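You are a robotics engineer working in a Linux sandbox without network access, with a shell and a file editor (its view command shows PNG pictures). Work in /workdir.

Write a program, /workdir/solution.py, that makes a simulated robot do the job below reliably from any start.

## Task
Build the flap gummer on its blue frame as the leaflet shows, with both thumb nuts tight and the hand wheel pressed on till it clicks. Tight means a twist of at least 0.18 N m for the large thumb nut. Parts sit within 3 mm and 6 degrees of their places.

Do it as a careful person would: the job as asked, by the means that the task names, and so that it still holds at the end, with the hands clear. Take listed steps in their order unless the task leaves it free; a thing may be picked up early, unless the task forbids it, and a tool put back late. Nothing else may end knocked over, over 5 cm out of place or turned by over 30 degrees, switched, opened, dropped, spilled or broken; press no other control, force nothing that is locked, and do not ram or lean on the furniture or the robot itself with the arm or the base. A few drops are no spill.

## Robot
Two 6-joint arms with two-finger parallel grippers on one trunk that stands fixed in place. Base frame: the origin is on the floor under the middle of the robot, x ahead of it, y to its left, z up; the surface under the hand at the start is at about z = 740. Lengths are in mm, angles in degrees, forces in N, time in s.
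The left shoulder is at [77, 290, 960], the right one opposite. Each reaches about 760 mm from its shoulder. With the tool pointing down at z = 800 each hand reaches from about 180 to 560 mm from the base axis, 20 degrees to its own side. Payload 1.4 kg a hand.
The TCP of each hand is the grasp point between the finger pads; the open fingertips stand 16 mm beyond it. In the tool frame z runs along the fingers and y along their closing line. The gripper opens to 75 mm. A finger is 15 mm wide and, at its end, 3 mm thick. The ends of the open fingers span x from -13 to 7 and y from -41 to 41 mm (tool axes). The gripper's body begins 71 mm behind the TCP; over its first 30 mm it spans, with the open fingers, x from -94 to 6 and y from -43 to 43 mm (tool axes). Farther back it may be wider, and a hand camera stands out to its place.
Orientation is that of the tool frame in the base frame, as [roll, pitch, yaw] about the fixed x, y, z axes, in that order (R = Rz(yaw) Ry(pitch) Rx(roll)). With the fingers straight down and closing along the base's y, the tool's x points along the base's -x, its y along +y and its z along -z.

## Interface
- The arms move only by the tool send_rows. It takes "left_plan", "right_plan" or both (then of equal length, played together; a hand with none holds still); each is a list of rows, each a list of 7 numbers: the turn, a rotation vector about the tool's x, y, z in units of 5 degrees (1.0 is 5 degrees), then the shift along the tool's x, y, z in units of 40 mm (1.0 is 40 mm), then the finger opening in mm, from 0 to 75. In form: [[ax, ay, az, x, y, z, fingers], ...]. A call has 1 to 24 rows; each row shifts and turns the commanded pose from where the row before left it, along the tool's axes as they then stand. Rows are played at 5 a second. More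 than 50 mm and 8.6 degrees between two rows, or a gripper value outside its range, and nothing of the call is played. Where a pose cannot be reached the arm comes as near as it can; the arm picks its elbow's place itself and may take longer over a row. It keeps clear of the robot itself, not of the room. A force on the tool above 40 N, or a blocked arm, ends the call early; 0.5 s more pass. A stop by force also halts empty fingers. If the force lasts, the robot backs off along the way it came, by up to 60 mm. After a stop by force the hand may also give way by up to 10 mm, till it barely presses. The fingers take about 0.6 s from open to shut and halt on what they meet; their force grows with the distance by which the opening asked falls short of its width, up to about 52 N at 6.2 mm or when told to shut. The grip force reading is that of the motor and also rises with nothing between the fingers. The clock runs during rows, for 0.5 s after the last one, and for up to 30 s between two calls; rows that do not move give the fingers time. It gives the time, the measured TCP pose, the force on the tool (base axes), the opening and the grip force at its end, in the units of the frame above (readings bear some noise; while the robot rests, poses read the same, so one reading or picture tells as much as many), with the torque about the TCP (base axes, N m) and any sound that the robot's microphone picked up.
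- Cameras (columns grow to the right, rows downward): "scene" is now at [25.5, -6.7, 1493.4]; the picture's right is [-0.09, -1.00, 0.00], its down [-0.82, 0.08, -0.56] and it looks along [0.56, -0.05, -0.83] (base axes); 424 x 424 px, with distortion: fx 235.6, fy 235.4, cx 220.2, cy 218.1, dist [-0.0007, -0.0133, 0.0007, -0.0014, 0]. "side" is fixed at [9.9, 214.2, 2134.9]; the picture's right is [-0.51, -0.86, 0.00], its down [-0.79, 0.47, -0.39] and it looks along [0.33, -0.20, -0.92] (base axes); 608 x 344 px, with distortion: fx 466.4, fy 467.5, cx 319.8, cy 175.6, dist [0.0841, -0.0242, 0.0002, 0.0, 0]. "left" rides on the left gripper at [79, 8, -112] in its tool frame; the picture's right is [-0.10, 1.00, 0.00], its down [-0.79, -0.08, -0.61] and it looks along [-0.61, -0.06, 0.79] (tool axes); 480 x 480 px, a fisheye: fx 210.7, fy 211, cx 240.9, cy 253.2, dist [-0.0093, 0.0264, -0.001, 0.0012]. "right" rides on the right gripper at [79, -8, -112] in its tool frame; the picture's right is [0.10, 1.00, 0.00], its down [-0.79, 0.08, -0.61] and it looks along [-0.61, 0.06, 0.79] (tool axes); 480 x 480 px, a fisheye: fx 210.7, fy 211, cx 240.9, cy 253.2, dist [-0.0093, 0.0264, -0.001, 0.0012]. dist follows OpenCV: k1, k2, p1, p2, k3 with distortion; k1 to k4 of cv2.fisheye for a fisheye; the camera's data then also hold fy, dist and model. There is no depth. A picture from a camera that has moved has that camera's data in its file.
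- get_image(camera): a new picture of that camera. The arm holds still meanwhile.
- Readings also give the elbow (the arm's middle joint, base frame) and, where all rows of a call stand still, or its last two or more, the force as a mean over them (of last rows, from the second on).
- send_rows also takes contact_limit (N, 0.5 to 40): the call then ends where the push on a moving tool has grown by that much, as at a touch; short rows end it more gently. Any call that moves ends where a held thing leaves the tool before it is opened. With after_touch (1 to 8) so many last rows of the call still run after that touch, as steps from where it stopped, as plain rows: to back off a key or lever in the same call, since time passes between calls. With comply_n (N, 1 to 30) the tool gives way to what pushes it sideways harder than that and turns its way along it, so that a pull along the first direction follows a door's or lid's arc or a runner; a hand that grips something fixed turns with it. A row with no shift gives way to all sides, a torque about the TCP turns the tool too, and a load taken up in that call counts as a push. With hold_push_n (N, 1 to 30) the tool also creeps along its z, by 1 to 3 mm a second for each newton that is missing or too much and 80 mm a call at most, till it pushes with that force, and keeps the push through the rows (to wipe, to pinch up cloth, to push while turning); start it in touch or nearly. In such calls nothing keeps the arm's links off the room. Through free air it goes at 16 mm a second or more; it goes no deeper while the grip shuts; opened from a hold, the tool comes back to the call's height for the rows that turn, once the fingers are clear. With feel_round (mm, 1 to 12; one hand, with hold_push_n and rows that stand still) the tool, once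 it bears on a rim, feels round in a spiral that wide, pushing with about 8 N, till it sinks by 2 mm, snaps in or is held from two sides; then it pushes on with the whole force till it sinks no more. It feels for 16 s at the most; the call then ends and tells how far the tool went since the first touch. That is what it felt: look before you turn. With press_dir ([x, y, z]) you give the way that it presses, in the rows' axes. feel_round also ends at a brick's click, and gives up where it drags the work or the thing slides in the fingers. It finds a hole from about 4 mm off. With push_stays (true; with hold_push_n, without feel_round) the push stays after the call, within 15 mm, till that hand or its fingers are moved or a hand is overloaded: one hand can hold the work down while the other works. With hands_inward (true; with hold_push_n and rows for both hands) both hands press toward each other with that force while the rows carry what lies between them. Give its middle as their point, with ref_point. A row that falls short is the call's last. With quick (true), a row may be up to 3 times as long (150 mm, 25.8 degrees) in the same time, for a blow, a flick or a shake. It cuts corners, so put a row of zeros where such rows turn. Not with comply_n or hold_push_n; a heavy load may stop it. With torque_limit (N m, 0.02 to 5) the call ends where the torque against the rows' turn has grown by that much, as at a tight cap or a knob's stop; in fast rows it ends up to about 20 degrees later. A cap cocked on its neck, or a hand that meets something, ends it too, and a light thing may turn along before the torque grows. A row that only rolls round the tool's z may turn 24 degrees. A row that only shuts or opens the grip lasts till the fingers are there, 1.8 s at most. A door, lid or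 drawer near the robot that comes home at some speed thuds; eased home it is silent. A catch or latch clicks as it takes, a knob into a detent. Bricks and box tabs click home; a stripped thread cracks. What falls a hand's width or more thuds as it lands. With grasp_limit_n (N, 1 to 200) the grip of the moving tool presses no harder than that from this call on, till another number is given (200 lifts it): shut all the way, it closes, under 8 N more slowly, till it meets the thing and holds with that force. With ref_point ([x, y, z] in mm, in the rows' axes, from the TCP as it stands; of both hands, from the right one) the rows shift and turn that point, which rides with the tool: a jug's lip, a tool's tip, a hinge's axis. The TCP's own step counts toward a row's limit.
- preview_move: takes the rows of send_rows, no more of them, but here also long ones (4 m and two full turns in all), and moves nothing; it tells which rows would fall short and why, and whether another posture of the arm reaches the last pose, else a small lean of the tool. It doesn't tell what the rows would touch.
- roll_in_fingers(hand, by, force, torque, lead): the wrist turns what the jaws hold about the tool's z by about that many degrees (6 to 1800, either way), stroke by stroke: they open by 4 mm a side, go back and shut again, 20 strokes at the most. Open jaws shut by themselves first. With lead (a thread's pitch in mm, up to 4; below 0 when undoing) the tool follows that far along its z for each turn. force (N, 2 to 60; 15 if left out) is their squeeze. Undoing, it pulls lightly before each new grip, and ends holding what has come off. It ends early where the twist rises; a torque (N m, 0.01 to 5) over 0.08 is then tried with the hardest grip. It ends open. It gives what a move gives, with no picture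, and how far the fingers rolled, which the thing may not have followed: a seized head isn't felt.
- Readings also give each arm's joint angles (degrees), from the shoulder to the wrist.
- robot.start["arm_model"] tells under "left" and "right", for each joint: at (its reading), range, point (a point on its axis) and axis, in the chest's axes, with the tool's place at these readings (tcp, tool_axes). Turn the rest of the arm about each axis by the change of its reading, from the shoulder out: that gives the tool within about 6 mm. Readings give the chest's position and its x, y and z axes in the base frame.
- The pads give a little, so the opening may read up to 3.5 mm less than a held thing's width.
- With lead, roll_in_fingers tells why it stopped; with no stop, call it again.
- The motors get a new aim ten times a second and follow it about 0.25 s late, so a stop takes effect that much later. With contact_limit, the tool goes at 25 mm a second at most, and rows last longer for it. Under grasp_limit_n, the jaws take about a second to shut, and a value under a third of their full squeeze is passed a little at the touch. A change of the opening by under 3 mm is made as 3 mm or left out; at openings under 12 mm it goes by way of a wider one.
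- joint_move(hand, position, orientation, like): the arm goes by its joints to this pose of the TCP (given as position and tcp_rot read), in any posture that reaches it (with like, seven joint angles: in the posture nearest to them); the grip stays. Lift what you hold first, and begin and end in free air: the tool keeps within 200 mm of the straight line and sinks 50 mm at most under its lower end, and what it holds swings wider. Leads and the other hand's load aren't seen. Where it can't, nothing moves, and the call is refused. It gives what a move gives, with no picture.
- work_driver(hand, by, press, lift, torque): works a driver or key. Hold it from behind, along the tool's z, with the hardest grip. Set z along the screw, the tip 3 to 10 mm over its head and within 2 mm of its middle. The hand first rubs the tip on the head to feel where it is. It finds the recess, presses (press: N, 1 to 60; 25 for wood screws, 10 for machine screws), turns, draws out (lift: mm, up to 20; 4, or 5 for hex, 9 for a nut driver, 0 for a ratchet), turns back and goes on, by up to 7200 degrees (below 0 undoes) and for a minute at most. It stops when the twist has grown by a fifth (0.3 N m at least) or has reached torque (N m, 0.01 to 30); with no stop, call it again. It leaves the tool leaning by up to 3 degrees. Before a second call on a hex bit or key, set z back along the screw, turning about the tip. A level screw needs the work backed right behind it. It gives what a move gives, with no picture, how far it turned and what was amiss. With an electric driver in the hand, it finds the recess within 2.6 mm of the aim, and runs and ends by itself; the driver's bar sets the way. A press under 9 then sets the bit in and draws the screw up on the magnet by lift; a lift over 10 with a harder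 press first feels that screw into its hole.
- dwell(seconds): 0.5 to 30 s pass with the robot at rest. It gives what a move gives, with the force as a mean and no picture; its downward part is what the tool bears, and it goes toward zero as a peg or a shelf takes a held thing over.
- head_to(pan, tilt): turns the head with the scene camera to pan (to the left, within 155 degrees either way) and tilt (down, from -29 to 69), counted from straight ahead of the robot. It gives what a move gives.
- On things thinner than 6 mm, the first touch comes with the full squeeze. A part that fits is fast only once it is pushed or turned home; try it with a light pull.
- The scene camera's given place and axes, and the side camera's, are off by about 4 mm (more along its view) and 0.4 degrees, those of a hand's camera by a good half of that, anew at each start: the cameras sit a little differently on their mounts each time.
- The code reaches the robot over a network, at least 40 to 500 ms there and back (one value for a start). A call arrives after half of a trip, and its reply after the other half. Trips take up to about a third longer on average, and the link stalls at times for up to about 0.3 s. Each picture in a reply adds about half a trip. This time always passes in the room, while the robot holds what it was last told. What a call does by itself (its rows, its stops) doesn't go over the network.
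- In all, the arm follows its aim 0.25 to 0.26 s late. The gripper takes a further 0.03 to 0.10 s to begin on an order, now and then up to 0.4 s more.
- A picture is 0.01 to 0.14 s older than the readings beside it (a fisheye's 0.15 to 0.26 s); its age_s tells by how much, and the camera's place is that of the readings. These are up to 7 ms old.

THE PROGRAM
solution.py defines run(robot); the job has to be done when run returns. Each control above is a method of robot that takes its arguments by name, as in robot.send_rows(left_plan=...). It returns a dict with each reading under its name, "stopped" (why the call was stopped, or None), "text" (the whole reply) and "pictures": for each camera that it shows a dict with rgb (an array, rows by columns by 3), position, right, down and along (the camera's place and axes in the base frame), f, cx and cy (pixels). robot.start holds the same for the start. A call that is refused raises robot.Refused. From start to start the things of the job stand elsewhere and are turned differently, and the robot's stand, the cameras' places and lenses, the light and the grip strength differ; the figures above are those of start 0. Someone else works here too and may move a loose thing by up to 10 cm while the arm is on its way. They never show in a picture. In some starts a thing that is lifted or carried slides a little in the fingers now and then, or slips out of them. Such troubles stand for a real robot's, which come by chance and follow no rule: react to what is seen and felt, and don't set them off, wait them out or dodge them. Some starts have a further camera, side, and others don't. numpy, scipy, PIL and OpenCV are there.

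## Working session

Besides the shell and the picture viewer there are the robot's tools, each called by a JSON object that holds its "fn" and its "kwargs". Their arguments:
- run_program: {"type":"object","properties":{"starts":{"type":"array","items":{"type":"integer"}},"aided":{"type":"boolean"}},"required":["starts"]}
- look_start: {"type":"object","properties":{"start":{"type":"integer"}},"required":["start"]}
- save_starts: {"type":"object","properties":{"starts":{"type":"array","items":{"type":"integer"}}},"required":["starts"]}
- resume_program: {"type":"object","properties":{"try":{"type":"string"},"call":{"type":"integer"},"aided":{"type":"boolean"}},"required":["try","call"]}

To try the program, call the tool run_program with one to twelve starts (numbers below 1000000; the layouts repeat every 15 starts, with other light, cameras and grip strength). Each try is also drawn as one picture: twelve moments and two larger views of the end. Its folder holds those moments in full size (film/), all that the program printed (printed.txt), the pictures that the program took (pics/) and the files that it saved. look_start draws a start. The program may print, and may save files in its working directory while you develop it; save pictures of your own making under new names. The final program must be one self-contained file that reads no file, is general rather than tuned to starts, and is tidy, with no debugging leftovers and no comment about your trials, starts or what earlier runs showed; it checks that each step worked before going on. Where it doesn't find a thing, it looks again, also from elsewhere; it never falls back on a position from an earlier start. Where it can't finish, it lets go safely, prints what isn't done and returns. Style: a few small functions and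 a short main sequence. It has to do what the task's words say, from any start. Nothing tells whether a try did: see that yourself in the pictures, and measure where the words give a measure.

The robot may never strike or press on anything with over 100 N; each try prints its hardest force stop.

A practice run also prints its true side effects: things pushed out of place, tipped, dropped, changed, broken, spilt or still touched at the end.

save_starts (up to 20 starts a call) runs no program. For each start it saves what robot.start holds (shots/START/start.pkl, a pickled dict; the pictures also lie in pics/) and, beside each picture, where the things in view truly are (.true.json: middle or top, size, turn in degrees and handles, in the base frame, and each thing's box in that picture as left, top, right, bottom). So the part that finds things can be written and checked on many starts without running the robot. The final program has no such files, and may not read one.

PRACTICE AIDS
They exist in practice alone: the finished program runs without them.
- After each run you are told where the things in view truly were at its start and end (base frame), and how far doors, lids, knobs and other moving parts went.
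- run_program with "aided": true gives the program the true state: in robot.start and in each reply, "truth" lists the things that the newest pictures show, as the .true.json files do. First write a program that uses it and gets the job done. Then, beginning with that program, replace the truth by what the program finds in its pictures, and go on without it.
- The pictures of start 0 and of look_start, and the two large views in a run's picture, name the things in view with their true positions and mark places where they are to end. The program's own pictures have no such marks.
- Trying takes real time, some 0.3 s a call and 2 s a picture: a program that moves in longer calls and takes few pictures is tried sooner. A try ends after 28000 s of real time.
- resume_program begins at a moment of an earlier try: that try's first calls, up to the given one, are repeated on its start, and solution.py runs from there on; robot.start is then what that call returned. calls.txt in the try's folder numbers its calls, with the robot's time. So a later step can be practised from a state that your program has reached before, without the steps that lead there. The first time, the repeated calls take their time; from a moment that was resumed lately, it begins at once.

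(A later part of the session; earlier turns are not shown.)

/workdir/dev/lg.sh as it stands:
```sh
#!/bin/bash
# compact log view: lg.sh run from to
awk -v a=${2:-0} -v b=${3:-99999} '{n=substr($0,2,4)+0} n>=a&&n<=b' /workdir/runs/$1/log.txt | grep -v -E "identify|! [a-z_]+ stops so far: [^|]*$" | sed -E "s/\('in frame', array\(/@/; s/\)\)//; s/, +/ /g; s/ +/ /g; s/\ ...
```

View /tmp/o.png

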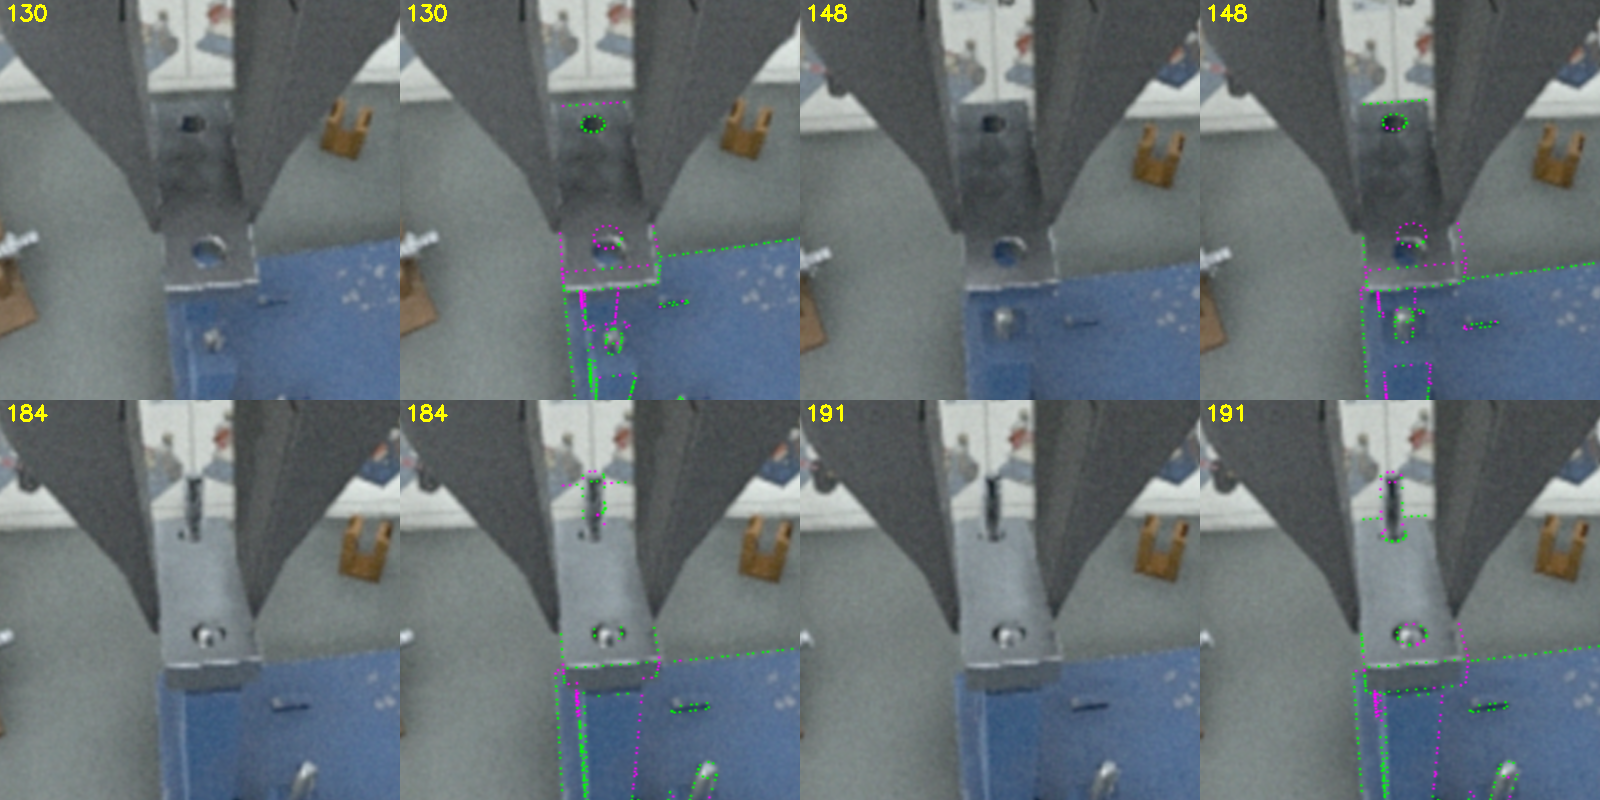

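```bash
cd /workdir; N=400 W=150 dev/lg.sh 020_start37 258 324 | grep -v -E "fit frame" | head -60
```

```text
258 PULLED [413 -48 -101] want [399 -29 -91] got [408 -38 -89] pin off [9.6 -5.7]
258 choose_tow [408 -38 -89] > [408 -38 -89] n 0 cost 1 way [] 
258 CHECKPOINT 0
258 plan block 10.1 r w20.6 t30 c0 [414 -523]>[423 53] q[51 47 -14 -56 -21 -46] 
258 plan block 10.3 r w20.6 t20 c0 [435 -444]>[423 53] q[49 54 -28 -41 -13 -46] 
258 plan block 10.9 r w20.6 t20 c0 [339 -348]>[423 53] q[49 54 -28 -41 -13 -46] 
258 plan block 24.2 r w26.6 t45 c3 [675 -80]>[468 164] q[55 62 -22 -85 -15 -19] || l w20.6 t20 c0 [468 164]>[423 53] q[-33 36 4 -51 12 34] 
265 fit block 0.74 moved [0.5 -0.3 -1 0.2 2.2 1.6] z 1.6 
267 fit block 0.70 moved [-0.3 0 -1 0.1 -0.3 -0.8] z 0.8 
268 settle 0 calls left [0 0.3 -0.3 -1.2 -0.7 0.1]
269 grip 0 -> 20.2 57.6 z 31.4 F [-1.5 1.8 -0.1]
270 pick True 
274 fit block 0.70 moved [-1.8 -0.3 0 0 1 -0.7] @[-1.6 -0.2 -0.6 -90.7 16.6 133.8] TRUE [-90 18.2] foot 137 tilt 1
275 lower off [-0.2 0.2 0.2 -0.8 0.7 0.1] 
276 fit block 0.69 moved [-0.1 -0.1 0 0.1 0 -0] @[-0.3 0.1 -0.1 -90.8 16 113.2] TRUE [-89.1 17.1] foot 114 tilt 2
277 settle 1 calls left [-0.1 -1.2 1 0.4 0.3 0]
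278 fit block 0.68 moved [0 0 -0.1 0 0.6 -0.2] @[-0.7 0.7 -1.1 -90.8 16.5 112.5] TRUE [-91.1 16.2] foot 114 tilt 2
278 settle 0 calls left [-0.1 -0.9 0.9 0.1 0 0]
279 dip 18.5 went 14.9 F [1.1 0.6 -0.6]
279 enter 
282 lower off [-0.2 -0.4 -0.1 -9.4 0.3 -10.9] 
283 fit block 0.28 moved [1.7 0 0.1 0 -0.4 0.4] @[2 0.1 0.3 -90.4 17.3 55.2] TRUE [-90.2 16.2] foot 57 tilt 2
283 fit block 0.59 moved [-2.3 0.2 0.4 0 3.1 0.3] @[-1.9 0.4 0.6 -90.4 25.9 55.1] TRUE [-90.2 16.2] foot 57 tilt 2
283 fit block 0.29 moved [0.9 0.1 0 -0.1 1.4 1.5] @[1.3 0.3 0.2 -90.4 14.2 56.3] TRUE [-90.2 16.2] foot 57 tilt 2
283 fit block 0.34 moved [-2.2 0 0 0.2 3.8 -2.8] @[-1.8 0.2 0.2 -90.2 21.6 47] TRUE [-90.2 16.2] foot 57 tilt 2
283 fit block 0.49 moved [-3.8 0 0.2 0 0.2 -0] @[8.5 0.2 0.3 -90.4 23.1 55.6] TRUE [-90.2 16.2] foot 57 tilt 2
283 fit block 0.33 moved [-8.5 0.1 0 0 0.9 -3.3] @[-20.1 0.2 0.3 -90.4 12.8 51.7] TRUE [-90.2 16.2] foot 57 tilt 2
289 settle 6 calls left [0.1 -1.3 0.4 -7.2 -2.1 -2.3]
290 fit block 0.23 moved [-0.2 -0.2 -0.4 -0.7 -3.4 3.5] @[-1.5 -0.3 -0.8 -92.8 19.2 61.8] TRUE [-90.2 16.2] foot 58 tilt 2
290 fit block 0.04 moved [0.3 0 0 0.1 -0.5 -0.7] @[-1 -0.1 -0.4 -92 27.1 57.3] TRUE [-90.2 16.2] foot 58 tilt 2
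290 fit block 0.36 moved [0.6 -0.2 -0.1 -0.2 -2.9 1.9] @[-0.7 -0.3 -0.5 -92.3 14.7 60.2] TRUE [-90.2 16.2] foot 58 tilt 2
290 fit block 0.15 moved [0.8 -0.2 -0.3 -0.5 -3.8 -0.2] @[-0.5 -0.3 -0.7 -92.6 18.7 53.1] TRUE [-90.2 16.2] foot 58 tilt 2
290 fit block 0.15 moved [0.3 -0.2 -0.4 -0.7 -4.5 2.9] @[11 -0.4 -0.9 -92.8 22.5 62.7] TRUE [-90.2 16.2] foot 58 tilt 2
290 fit block 0.22 moved [-1 -0.1 0 0 0.7 2.5] @[-14.2 -0.1 -0.4 -92.1 18.6 59] TRUE [-90.2 16.2] foot 58 tilt 2
296 settle 6 calls left [-0.2 -1.2 0.5 -2.1 0.1 -1.5]
297 lower off [0.4 -1.4 -0.9 -10 0.2 -9.9] 
298 fit block 0.62 moved [1.3 -0.3 0.1 0.2 4 -1] @[2.7 -1.2 0.6 -89.5 22.9 53.7] TRUE [-90.2 16.2] foot 54 tilt 2
304 settle 6 calls left [-0.2 0.9 0.9 -4.7 -1.1 -2.2]
305 fit block 0.27 moved [-0.4 0.1 -0.1 -0.2 -4.9 -1.8] @[0.6 0.3 -1.1 -91.4 15.2 55.9] TRUE [-90.2 16.2] foot 57 tilt 1
305 fit block 0.38 moved [2.9 0 -0.1 -0.2 -8.2 2.4] @[3.9 0.2 -1 -91.4 16.8 60.1] TRUE [-90.2 16.2] foot 57 tilt 1
305 fit block 0.38 moved [2.3 -0.1 -0.1 -0.2 -1.3 1.5] @[3.3 0 -1 -91.4 13.7 59.2] TRUE [-90.2 16.2] foot 57 tilt 1
305 fit block 0.37 moved [-1 -0.2 0 -0.2 -6 4.2] @[-0.1 0 -0.9 -91.4 14.1 56.8] TRUE [-90.2 16.2] foot 57 tilt 1
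305 fit block 0.43 moved [-1.3 -0.6 0.1 -0.2 -9.2 4.6] @[11.6 -0.5 -1.1 -91.4 14.8 61.9] TRUE [-90.2 16.2] foot 57 tilt 1
305 fit block 0.29 moved [-1.6 0.1 -0.1 -0.2 -2.2 1.6] @[-12.7 0.4 -0.9 -91.4 13.2 59.1] TRUE [-90.2 16.2] foot 57 tilt 1
311 settle 6 calls left [-0.9 0.7 -0.2 2.9 0.3 -1.1]
312 lower off [-0.2 -0.3 -0.1 -2.6 -0.3 -14.6] 
313 fit block 0.44 moved [-2.9 0 0 0.1 1.8 -0.7] @[-2.7 0.2 0.1 -89.4 14.3 54.3] TRUE [-90.2 16.2] foot 51 tilt 2
313 fit block 0.45 moved [-2.4 0 -0.1 0.1 -1 -1.9] @[-2.2 0.1 0.1 -89.4 16.5 53.1] TRUE [-90.2 16.2] foot 51 tilt 2
313 fit block 0.31 moved [2.6 0 -0.3 0.1 1.1 1.8] @[2.9 0.2 -0.1 -89.4 8.6 56.7] TRUE [-90.2 16.2] foot 51 tilt 2
313 fit block 0.39 moved [-2.4 -0.2 0.4 0 1.9 -0.1] @[-2.2 -0.1 0.5 -89.5 14.4 49.9] TRUE [-90.2 16.2] foot 51 tilt 2
313 fit block 0.50 moved [-5.1 -0.2 0.1 0.2 0.3 -1.5] @[7.1 -0.1 0 -89.3 17.1 53.3] TRUE [-90.2 16.2] foot 51 tilt 2
313 fit block 0.35 moved [1 0 -0.3 0 -0.8 1.3] @[-10.7 0.1 0.1 -89.4 8.2 57.5] TRUE [-90.2 16.2] foot 51 tilt 2
319 settle 6 calls left [-2.8 3.9 -0.5 -1.1 -0.1 1.1]
320 fit block 0.42 moved [-5.2 0 0 0.3 -0.9 -3] @[-1.3 2.7 0.6 -89.9 15.8 51.9] TRUE [-90.2 16.2] foot 50 tilt 3
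320 fit block 0.41 moved [4.1 -0.1 0.2 0.2 0.7 2.7] @[8 2.6 0.6 -89.9 22 58] TRUE [-90.2 16.2] foot 50 tilt 3
320 fit block 0.43 moved [-6.3 -0.1 0 0.3 1.4 -1.3] @[-2.4 2.6 0.6 -89.8 13 53.3] TRUE [-90.2 16.2] foot 50 tilt 3
320 fit block 0.43 moved [-5.7 0 0 0.3 0.2 0.9] @[-1.7 2.7 0.7 -90 17 50.9] TRUE [-90.2 16.2] foot 50 tilt 3
320 fit block 0.36 moved [-2.9 0.2 0 0.3 0.5 -0.5] @[13 2.9 0 -89.9 21.3 55.1] TRUE [-90.2 16.2] foot 50 tilt 3
320 fit block 0.35 moved [-12.3 -0.1 -0.1 0.2 -0.3 -2.9] @[-20.3 2.5 1.3 -90 11.5 52.6] TRUE [-90.2 16.2] foot 50 tilt 3
323 settle 3 calls left [-0.8 0.6 -0.2 0.2 -0.1 1.4]
```

```bash
cd /workdir; for s in 44 38; do N=4000 W=150 dev/lg.sh 020_start$s | grep -A1 -E "WIPER" | grep -v "^--" | paste - - | sed -E 's/moved \[[^]]*\]//; s/[0-9]+ fit wiper//' ; done;  N=400 W=150 dev/lg.sh 020_start44 148 149; N=400 W=150 dev/lg.sh 020_start38 318 319 | grep -v plan
```

```text
113 WIPER held	 0.70  @[-1.7 -0.6 0.2 -1.8 52.5 43.9] TRUE [0.3 46.2] foot 50 tilt 0
115 WIPER ajar	 0.74  @[-1.4 0.4 0.1 -2 53 45.6] TRUE [-0.7 46.4] foot 50 tilt 0
117 WIPER open	 0.76  @[-1.8 0.5 -0.1 -2 53.1 45.9] TRUE [-0.7 46.4] foot 50 tilt 0
119 WIPER up	 0.73  @[6 0.3 -0.1 -1.4 53.7 47.1] TRUE [0.2 45.3] foot 48 tilt 7
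123 WIPER regripped	 0.77  @[-1.6 -0.3 0.2 -1.3 53 45.7] TRUE [0.3 46.2] foot 50 tilt 0
125 WIPER pressed 0	 0.76  @[-1.5 -0.5 0.2 -1.4 52.8 44.9] TRUE [0.3 46.2] foot 50 tilt 0
128 WIPER ajar	 0.74  @[-1.1 -0.4 0.3 -1.4 53.2 45.6] TRUE [0.3 46.2] foot 50 tilt 0
130 WIPER open	 0.80  @[-1.4 0.5 -0.1 -1.6 53.3 46.2] TRUE [0.3 46.2] foot 50 tilt 0
132 WIPER up	 0.82  @[-1.6 0.5 -0.1 -1.6 53.1 46] TRUE [0.3 46.2] foot 50 tilt 0
136 WIPER regripped	 0.72  @[-1.3 -0.5 0.2 -1.7 52.7 44.7] TRUE [-0.7 46.4] foot 50 tilt 0
138 WIPER pressed -3	 0.73  @[-4.5 -0.3 0.2 -1.8 52.1 44.4] TRUE [-0.7 46.4] foot 50 tilt 3
141 WIPER ajar	 0.70  @[-0.7 0.2 0 -1.5 53.2 46.3] TRUE [-0.8 45.4] foot 50 tilt 0
143 WIPER open	 0.73  @[-0.7 0.2 -0.1 -1.4 53.3 46.6] TRUE [-0.8 45.4] foot 50 tilt 0
145 WIPER up	 0.74  @[6.4 0.1 0 -1.3 53.7 47] TRUE [0.2 45.3] foot 48 tilt 7
148 WIPER later	 0.72  @[6.2 0.3 -0.1 -1.3 53.7 47.4] TRUE [0.2 45.3] foot 48 tilt 7
283 WIPER held	 0.64  @[-0.1 -0.4 -0.1 -0.6 53.2 49.9] TRUE [-1.6 45.4] foot 50 tilt 1
285 WIPER ajar	 0.70  @[-0.4 -0.2 0 -0.9 53.4 48.2] TRUE [-1.6 45.4] foot 50 tilt 0
287 WIPER open	 0.74  @[-0.5 -0.1 0.1 -1.2 53.6 48.1] TRUE [-1.6 45.4] foot 50 tilt 0
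289 WIPER up	 0.58  @[4.8 -0.1 0 -1.1 53.8 48] TRUE [-1.7 44.4] foot 49 tilt 5
293 WIPER regripped	 0.65  @[-1.4 -0.7 0.1 -0.2 53.4 48.4] TRUE [-1.6 45.4] foot 50 tilt 0
295 WIPER pressed 0	 0.67  @[-0.9 -0.7 0.1 -0.6 53.6 48.9] TRUE [-1.6 45.4] foot 50 tilt 0
298 WIPER ajar	 0.59  @[5.7 -0.3 0 -1 53.6 48.2] TRUE [-1.7 44.4] foot 48 tilt 6
300 WIPER open	 0.57  @[5.5 -0.3 0.1 -1 53.7 48] TRUE [-1.7 44.4] foot 48 tilt 6
302 WIPER up	 0.60  @[5.9 -0.4 -0.1 -0.9 53.8 47.9] TRUE [-1.7 44.4] foot 48 tilt 6
306 WIPER regripped	 0.62  @[-0.1 -0.8 -0.2 -0.7 53.4 48.8] TRUE [-1.6 45.4] foot 50 tilt 0
308 WIPER pressed -3	 0.58  @[-4.9 -0.7 0 -0.7 52.6 48.9] TRUE [-1.6 45.4] foot 50 tilt 2
311 WIPER ajar	 0.65  @[-3.9 -0.3 0.1 -1.1 52 47.5] TRUE [-1.6 45.4] foot 50 tilt 0
313 WIPER open	 0.70  @[-3.3 -0.4 0.1 -1.1 52.7 47.9] TRUE [-1.6 45.4] foot 50 tilt 0
315 WIPER up	 0.75  @[-0.7 0.1 0.1 -1.1 53.4 47.9] TRUE [-1.6 45.4] foot 50 tilt 0
318 WIPER later	 0.69  @[0.3 0.3 0 -0.3 53.7 48.4] TRUE [-1.6 45.4] foot 50 tilt 0
148 fit frame 0.55 moved [0.3 0 0 -0.4 3.3 0.6] z 4.6 
148 WIPER later
148 fit wiper 0.72 moved [6.1 0.3 -0.2 -0.1 0.2 0.6] @[6.2 0.3 -0.1 -1.3 53.7 47.4] TRUE [0.2 45.3] foot 48 tilt 7
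148 mount 
149 fit frame 0.56 moved [0 0 0 0 0 0.1] z 4.7 
149 fit wiper 0.74 moved [6.2 0.1 0 -1.1 0.5 -0.5] @[6.2 0.1 0 -1.1 53.8 48] TRUE [0.2 45.3] foot 48 tilt 7
149 seated False 
149 PRINT the wiper does not sit at its place; trying again
318 fit frame 0.55 moved [-0.5 0 0.1 -0.6 -1 -1.1] z 3.3 
318 WIPER later
318 fit wiper 0.69 moved [0 0.5 0.1 -0.3 0.4 0] @[0.3 0.3 0 -0.3 53.7 48.4] TRUE [-1.6 45.4] foot 50 tilt 0
318 mount 
319 fit frame 0.58 moved [0.2 0 0 0.1 0.2 0.1] z 3.4 
319 fit wiper 0.68 moved [0 0.6 0 -0.7 0.4 0.2] @[0 0.6 0 -0.7 53.7 48.7] TRUE [-1.6 45.4] foot 50 tilt 0
319 seated True 
319 CHECKPOINT 8
```

```bash
cd /workdir; ls; wc -l src/*.py
```

```text
__pycache__
data
dev
pics
py
runs
shots
solution.py
src
src_019
start0
v
   81 src/a_geometry.py
  150 src/b_shapes.py
   95 src/b_things.py
  189 src/c_vision.py
  207 src/d_arm.py
  291 src/e_finding.py
  168 src/f_planning.py
  251 src/g_handling.py
   78 src/h_survey.py
  183 src/i_frame.py
   96 src/j_fasten.py
   52 src/k_main.py
 1841 total
```

```bash
cd /workdir; cat src/a_geometry.py src/b_shapes.py src/b_things.py
```

```text
"""Builds the flap gummer with two soft arms, guided by the hand cameras. Lengths in mm, angles in degrees."""
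import collections
import contextlib
import functools
import itertools

import cv2
import numpy as np
from scipy.optimize import least_squares
from scipy.spatial import ConvexHull
from scipy.spatial.transform import Rotation

BENCH = 740.0
DOWN = np.diag([-1.0, 1, -1])
UP = np.array([0.0, 0, 1])


class Trouble(Exception):
    """A step did not work out."""


# ---------------------------------------------------------------- geometry

def turn(vector):
    return Rotation.from_rotvec(np.array(vector, float), degrees=True).as_matrix()


def rotvec(rotation):
    return Rotation.from_matrix(rotation[..., :3, :3]).as_rotvec(degrees=True)


def about(axis, angle):
    return turn(np.multiply.outer(angle, np.eye(3)["xyz".index(axis)]))


def pose(rotation=np.eye(3), place=(0, 0, 0)):
    out = np.zeros(np.broadcast_shapes(np.shape(rotation)[:-2], np.shape(place)[:-1]) + (4, 4))
    out[..., :3, :3], out[..., :3, 3], out[..., 3, 3] = rotation, place, 1
    return out


def shift(x=0, y=0, z=0):
    return pose(place=(x, y, z))


def on_bench(x, y, yaw):
    return pose(about("z", yaw), np.stack(np.broadcast_arrays(x, y, BENCH), -1))


def nudge(six):
    """The pose for a rotation vector and a shift."""
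    return pose(turn(six[:3]), six[3:])


def difference(a, b):
    """The rotation vector and shift, in a's axes, that lead from a to b."""
    step = inv(a) @ b
    return np.concatenate([rotvec(step), step[..., :3, 3]], -1)


def carry(where, points):
    return np.asarray(points) @ np.swapaxes(where[..., :3, :3], -1, -2) + where[..., None, :3, 3]


def unit(vector):
    return vector / (norm(vector)[..., None] + 1e-12)


def norm(vector):
    return np.sqrt(np.einsum("...i,...i", vector, vector))


def line(a, b, step=12.0):
    """Poses on the straight way from a to b, without a."""
    six = difference(a, b)
    count = int(max(norm(six[3:]) / step, norm(six[:3]) / 4)) + 1
    return [a @ nudge(six * (i + 1) / count) for i in range(count)]


inv = np.linalg.inv


# ---------------------------------------------------------------- shapes

# Red against blue, green against purple, and lightness, all relative to the bench; nan stands for any.
ANY = np.nan
COLOURS = dict(bench=(0, 0, 0), blue=(-.55, -.05, ANY), bronze=(.95, -.1, ANY), brass=(.8, .15, ANY),
               red=(.75, -.4, ANY), orange=(1, -.28, ANY), yellow=(1.1, .25, ANY), wood=(.55, -.08, ANY),
               cream=(.1, 0, 1), steel=(0, 0, ANY), black=(0, 0, -1), hole=(ANY, ANY, -2), finger=(0, 0, -1))
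TINTS = np.array(list(COLOURS.values()), float)
FINGER = list(COLOURS).index("finger")


class Solid:
    """A convex solid between two rings of corners."""

    def __init__(self, lower, upper, colour, bevel=0.0):
        count = len(lower)
        self.colour, self.bevel = list(COLOURS).index(colour), bevel
        self.corners = c = np.vstack([lower, upper]).astype(float)
        i = np.arange(count)
        j = (i + 1) % count
        lids = [np.cross(c[k + 1] - c[k], c[k + count // 2 + 1] - c[k]) for k in (0, count)]
        normals, anchors = unit(np.vstack([np.cross(c[j] - c[i], c[i + count] - c[i]), *lids])), c[np.r_[i, 0, count]]
        self.normals = normals * np.sign(((anchors - c.mean(0)) * normals).sum(1))[:, None]
        self.offsets = (self.normals * anchors).sum(1)
        self.faces = [*c[np.c_[i, j, j + count, i + count]], c[:count], c[count:]]
        self.edges = c[np.c_[np.r_[i, i + count, i], np.r_[j, j + count, i + count]]]
        self.sides = self.normals[np.c_[np.r_[i, i, i], np.r_[0 * i + count, 0 * i + count + 1, (i - 1) % count]]]


class Shape:
    """Some solids, with points along their edges."""

    def __init__(self, *solids, step=2.0):
        self.solids = solids
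        self.normals, self.offsets, self.corners, edges, sides = (
            np.concatenate([getattr(solid, name) for solid in solids])
            for name in ("normals", "offsets", "corners", "edges", "sides"))
        self.low, self.high = self.corners.min(0), self.corners.max(0)
        self.middle, self.radius = (self.low + self.high) / 2, norm(self.high - self.low) / 2
        self.first = np.cumsum([0] + [len(solid.offsets) for solid in solids[:-1]])
        along = edges[:, 1] - edges[:, 0]
        counts = np.ceil(norm(along) / step).astype(int) * (norm(along) > .5)
        edge = np.repeat(np.arange(len(edges)), counts)
        share = np.concatenate([(np.arange(count) + .5) / count for count in counts if count])
        self.points = edges[edge, 0] + share[:, None] * along[edge]
        self.tangents, self.sides = unit(along[edge]), sides[edge]
        self.bevels = np.concatenate([[solid.bevel] * len(solid.edges) for solid in solids])[edge]

    def outline(self, eye):
        """Points, directions and bevels of the edges that would show from eye if nothing hid them."""
        facing = np.einsum("ijk,ik->ij", self.sides, eye - self.points) > 0
        rim, both, flat = facing[:, 0] ^ facing[:, 1], self.sides.sum(1), self.sides.prod(1).sum(1)
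        outward = unit(np.cross(self.tangents, eye - self.points))
        outward = np.where(rim[:, None], outward * np.sign((outward * both).sum(1))[:, None], unit(both))
        points = self.points + self.bevels[:, None] * (outward - both / (1 + flat)[:, None])
        shown = rim | (facing.all(1) & (flat < .8))
        return points[shown], self.tangents[shown], self.bevels[shown]


def span(size):
    return (-size, size) if np.isscalar(size) else size


def prism(x, outline, colour, bevel=0.0):
    return Solid(*[[(end, y, z) for y, z in outline] for end in span(x)], colour, bevel)


def box(x, y, z, colour, bevel=0.0):
    y, z = span(y), span(z)
    return prism(x, [(y[0], z[0]), (y[1], z[0]), (y[1], z[1]), (y[0], z[1])], colour, bevel)


def circle(radius):
    count = 12 if radius < 5 else 24
    angles = np.arange(count) * 2 * np.pi / count
    return np.c_[np.cos(angles), np.sin(angles)] * radius * 2 / (1 + np.cos(np.pi / count))


def peg(x, y, z, radius, colour):
    return Solid(*[[(x + u, y + v, end) for u, v in circle(radius)] for end in z], colour)


def hole(x, y, z, radius):
    return peg(x, y, (z - .3, z + .1), radius, "hole")


def axle(x, radius, colour="steel"):
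    return prism(x, circle(radius), colour)


def frame_end(s):
    """Posts, lugs, pins and stud at one end of the frame: x runs along the rollers, y from the label to the back."""
    x, base, top = (s * 83.4, s * 96.7), 21.8, 108
    outlines = ([(-14.5, base), (5.3, base), (5.3, 105), (2.3, top), (-14.5, top)],
                [(25.5, base), (45.3, base), (45.3, top), (28.5, top), (25.5, 105)],
                [(45.3, base), (48.8, base), (48.8, 58), (45.3, 61)],
                [(57.8, base), (67.3, base), (67.3, 60), (60.8, 60), (57.8, 57)])
    blocks = ((x, (5.3, 25.5), 45), (x, (48.8, 57.8), 48.5), ((s * 59.2, s * 72.5), (-61, -15.9), 64),
              ((s * 42.4, s * 58), (-13.6, -10.8), 26), ((s * 42.4, s * 58), (41.5, 45.2), 26),
              ((s * 77.1, s * 80.6), (.3, 30), 26))
    pins = ((90, 35.4, (top, 136.5), 2.9), (90, -4.6, (top, 120), 2.5),
            (66, -51.1, (64, 83.6), 2.5), (66, -23.1, (64, 83.6), 2.5))
    return ([prism(x, outline, "blue") for outline in outlines]
            + [box(u, v, (base, height), "blue") for u, v, height in blocks]
            + [peg(s * u, v, z, radius, "steel") for u, v, z, radius in pins])


def finger(s, gap, more=0.0, colour="finger"):
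    """One finger in the tool's axes, grown by more."""
    rings = [[(x, s * (gap / 2 + y), z) for x, y in ((back - more, -more), (5.5 + more, -more),
                                                     (5.5 + more, thick + more), (back - more, thick + more))]
             for z, back, thick in ((16 + more, -5, 3), (-10, -26, 9), (-35, -45, 20), (-52, -83, 28), (-64, -90, 28))]
    return [Solid(a, b, colour) for a, b in zip(rings, rings[1:])]


@functools.lru_cache
def finger_points(gap):
    return Shape(*finger(-1, gap), *finger(1, gap), step=7).points


BOTH = (-1, 1)
PALM = [box((-90, 3), 44, (-90, -68), "finger"), peg(-44, 0, (-250, -90), 30, "finger")]
CAMERA = Solid(*[[(x, y, z) for x, z in ((90, -102), (106, -124), (84, -141), (67, -120))] for y in (-22, 22)], "finger")
HOUSING = Shape(*PALM, CAMERA, box((-45, -12), 22, (-90, -68), "finger"), box((3, 70), 15, (-140, -120), "finger"), step=16).points
SHAPES = {
    "frame": Shape(box(105, (-69.5, 71.2), (0, 21.8), "blue", 2.4), *frame_end(-1), *frame_end(1), step=2.5),
    "block": Shape(box(10.3, 5.4, (0, 4), "bronze"),
                   *[prism(10.3, [(s * 5.4, 0), (s * 9.6, 0), (s * 9.6, 30.6), (s * 7, 30.6), (s * 5.4, 29)], "bronze")
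                     for s in BOTH],
                   *[box((t * 7.6, t * 10.3), (s * 9.6, s * 13.3), (0, 30.6), "bronze") for s in BOTH for t in BOTH]),
    "trough": Shape(box(74.5, 23.5, (0, 1.5), "steel"), *[box(75.8, (s * 23.5, s * 25), (0, 22.8), "steel") for s in BOTH],
                    *[box((s * 74.3, s * 75.8), 23.5, (0, 22.8), "steel") for s in BOTH]),
    "brass roller": Shape(axle(69, 17, "brass"), axle(78.2, 7.6), axle(102.8, 4.9), axle((102, 106), 7.3),
                          axle((106, 119), 3.7)),
    "red roller": Shape(axle(69, 13.9, "red"), axle(78.2, 7.6), axle(102.8, 4.9)),
    "wiper": Shape(box(100, 4.05, (0, 22), "steel"), box(81.5, (-20.25, -4.05), (5, 6.6), "yellow")),
    "cap": Shape(box(11, 28.9, (0, 8.4), "steel"), hole(0, -20, 8.4, 3.35), hole(0, 20, 8.4, 3.35)),
    "buffer": Shape(peg(0, 0, (0, 9.3), 9, "black"), hole(0, 0, 9.3, 3.3)),
    "nut": Shape(peg(0, 0, (0, 12.1), 12.5, "brass"), hole(0, 0, 12.1, 2.95)),
    "wheel": Shape(peg(0, 0, (15, 23), 27, "black"), peg(0, 0, (0, 15), 9, "black"), peg(0, 0, (22, 23.2), 6, "brass")),
    "table": Shape(box(79.9, 28, (0, 5.8), "cream"), *[hole(s * 66, t * 14, 5.8, 3.4) for s in BOTH for t in BOTH]),
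    "fence": Shape(box(7, 25.8, (0, 15.6), "orange"), hole(0, -14, 15.6, 3.4), hole(0, 14, 15.6, 3.4)),
    "mount": Shape(box((-60, 175), 435, (0, 160), "black"), step=20),
    "rest": Shape(box(80, 28, (0, 14), "wood")),
    "rack": Shape(box(100, 74.5, (0, 3.6), "wood"),
                  *[box((s * 83.5, s * 93.5), (y + t * 5, y + t * 15), (3.6, 29), "wood")
                    for s in BOTH for t in BOTH for y in (-40, 40)]),
}



# ---------------------------------------------------------------- the kit

# count: how many there are. rest: the height of the shape's origin when it lies ready. level, colour: where in the
# shape it is sought, and what shows there. period: the turn after which it looks the same (0: round). weight: in N.
# grips: the axis that the fingers close along, the width there, the height of the pads, the lowest level for the
# fingertips, and how far off the middle they may be. gates: the heights in the frame at which it enters a fit.
Kind = collections.namedtuple("Kind", "count rest level colour period weight grips gates", defaults=(0, (), ()))
KINDS = {
    "frame": Kind(1, 0, 21.8, "blue", 360),
    "block": Kind(4, 0, 15, "bronze", 180, .8, [("x", 20.6, 24, 1, 0), ("y", 26.6, 24, 1, 0)], [106]),
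    "trough": Kind(1, 0, 22.8, "steel", 180, 1, [("y", 50, 14, 6, 60)], [110, 78, 28]),
    "brass roller": Kind(1, 25, 0, "brass", 360, 5.3, [("y", 34, -2, -12, 20)], [114, 81]),
    "wiper": Kind(1, 0, 6.6, "yellow", 360, 1.5, [("y", 8.2, 15, 13, 40)], [103, 59]),
    "red roller": Kind(1, 25, 0, "red", 180, 1.5, [("y", 27.8, -1, -12, 40)], [114]),
    "cap": Kind(2, 0, 8.4, "steel", 180, .6, [("x", 22, 4, 0, 18), ("y", 57.8, 4, 0, 0)], [139, 121]),
    "buffer": Kind(2, 0, 9.3, "black", 0, 0, [("y", 18, 4, 0, 0)], [139]),
    "nut": Kind(2, 0, 12.1, "brass", 0, .4, [("y", 25, 6, 0, 0)], [139]),
    "wheel": Kind(1, 0, 23, "black", 0, .5, [("y", 54, 19, 2, 0)]),
    "table": Kind(1, 14, 5.8, "cream", 180, .7, [("y", 56, 3, -1, 60)], [85]),
    "fence": Kind(2, 0, 15.6, "orange", 180, .2, [("x", 14, 6, 0, 16), ("y", 51.6, 6, 0, 0)], [85]),
}
# Parts so small that a picture does not tell how far away they are.
SMALL = ("cap", "buffer", "nut", "fence")
# How the parts may come to lie after a fall, as turns of their shapes.
FALLS = {"block": [(90, 0, 0), (0, 90, 0), (180, 0, 0)], "fence": [(0, 90, 0)], "buffer": [(90, 0, 0)], "nut": [(90, 0, 0)],
         "wheel": [(40, 0, 0), (180, 0, 0)], "table": [(0, 0, 0)], "brass roller": [(0, 0, 0)], "red roller": [(0, 0, 0)]}
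# The leaflet's steps: each part with its seat in the frame's axes.
STEPS = [
    *[("block", shift(s * 90, 15.4, 45.5)) for s in BOTH],
    ("trough", shift(0, 15.4, 23)),
    ("brass roller", shift(0, 15.4, 55)),
    ("wiper", shift(0, 53.3, 48.5)),
    *[("block", shift(s * 90, 15.4, 76.5)) for s in BOTH],
    ("red roller", shift(0, 15.4, 86)),
    *[("cap", shift(s * 90, 15.4, 108)) for s in BOTH],
    *[("buffer", shift(s * 90, 35.4, 116.4)) for s in BOTH],
    *[("nut", shift(s * 90, 35.4, 125.7)) for s in BOTH],
    ("wheel", pose(about("y", 90), (106, 15.4, 55))),
    ("table", shift(0, -37.1, 64)),
    *[("fence", shift(s * 66, -37.1, 69.8)) for s in BOTH],
]


class Thing:
    """A thing on the bench, or one that rides on a hand or on the frame."""

    def __init__(self, kind, where):
        self.kind, self.shape, self.on, self.local = kind, SHAPES[kind], None, where

    @property
    def pose(self):
        return self.on.pose @ self.local if self.on else self.local

    @property
    def place(self):
        return self.pose[:3, 3]

    @property
    def corners(self):
        return carry(self.pose, self.shape.corners)

    def put(self, where, on=None):
        self.on, self.local = on, inv(on.pose) @ where if on else where


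@functools.lru_cache
def symmetries(kind):
    """The turns that leave a part as it was."""
    period = KINDS[kind].period or 15
    rolls = np.arange(0, 360, 15) if "roller" in kind else [0]
    return pose(about("z", np.arange(0, 360, period))[:, None] @ about("x", rolls)).reshape(-1, 4, 4)


def alike(kind, where, wanted):
    """Of the poses that are as good as where, the one that is turned most like wanted."""
    poses = where @ symmetries(kind)
    return poses[(poses * wanted)[:, :3, :3].sum((1, 2)).argmax()]


def stances(kind):
    """The ways a thing may rest on the bench; in the first it lies ready."""
    shape, fallen = SHAPES[kind], [turn(fall) for fall in FALLS.get(kind, ())]
    return [shift(z=KINDS[kind].rest), *[pose(r, [*-r[:2] @ shape.middle, -(shape.corners @ r[2]).min()]) for r in fallen]]


def levelled(kind, where):
    """The pose of a thing that rests on the bench, nearest to a measured one."""
    ways = (np.array(stances(kind))[:, None] @ symmetries(kind)).reshape(-1, 4, 4)
    flat = where @ inv(ways)
    yaws = np.degrees(np.arctan2(flat[:, 1, 0] - flat[:, 0, 1], flat[:, 0, 0] + flat[:, 1, 1]))
    poses = on_bench(0, 0, yaws) @ ways
    poses[:, :2, 3] = where[:2, 3]
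    return poses[norm(difference(where, poses)).argmin()]
```

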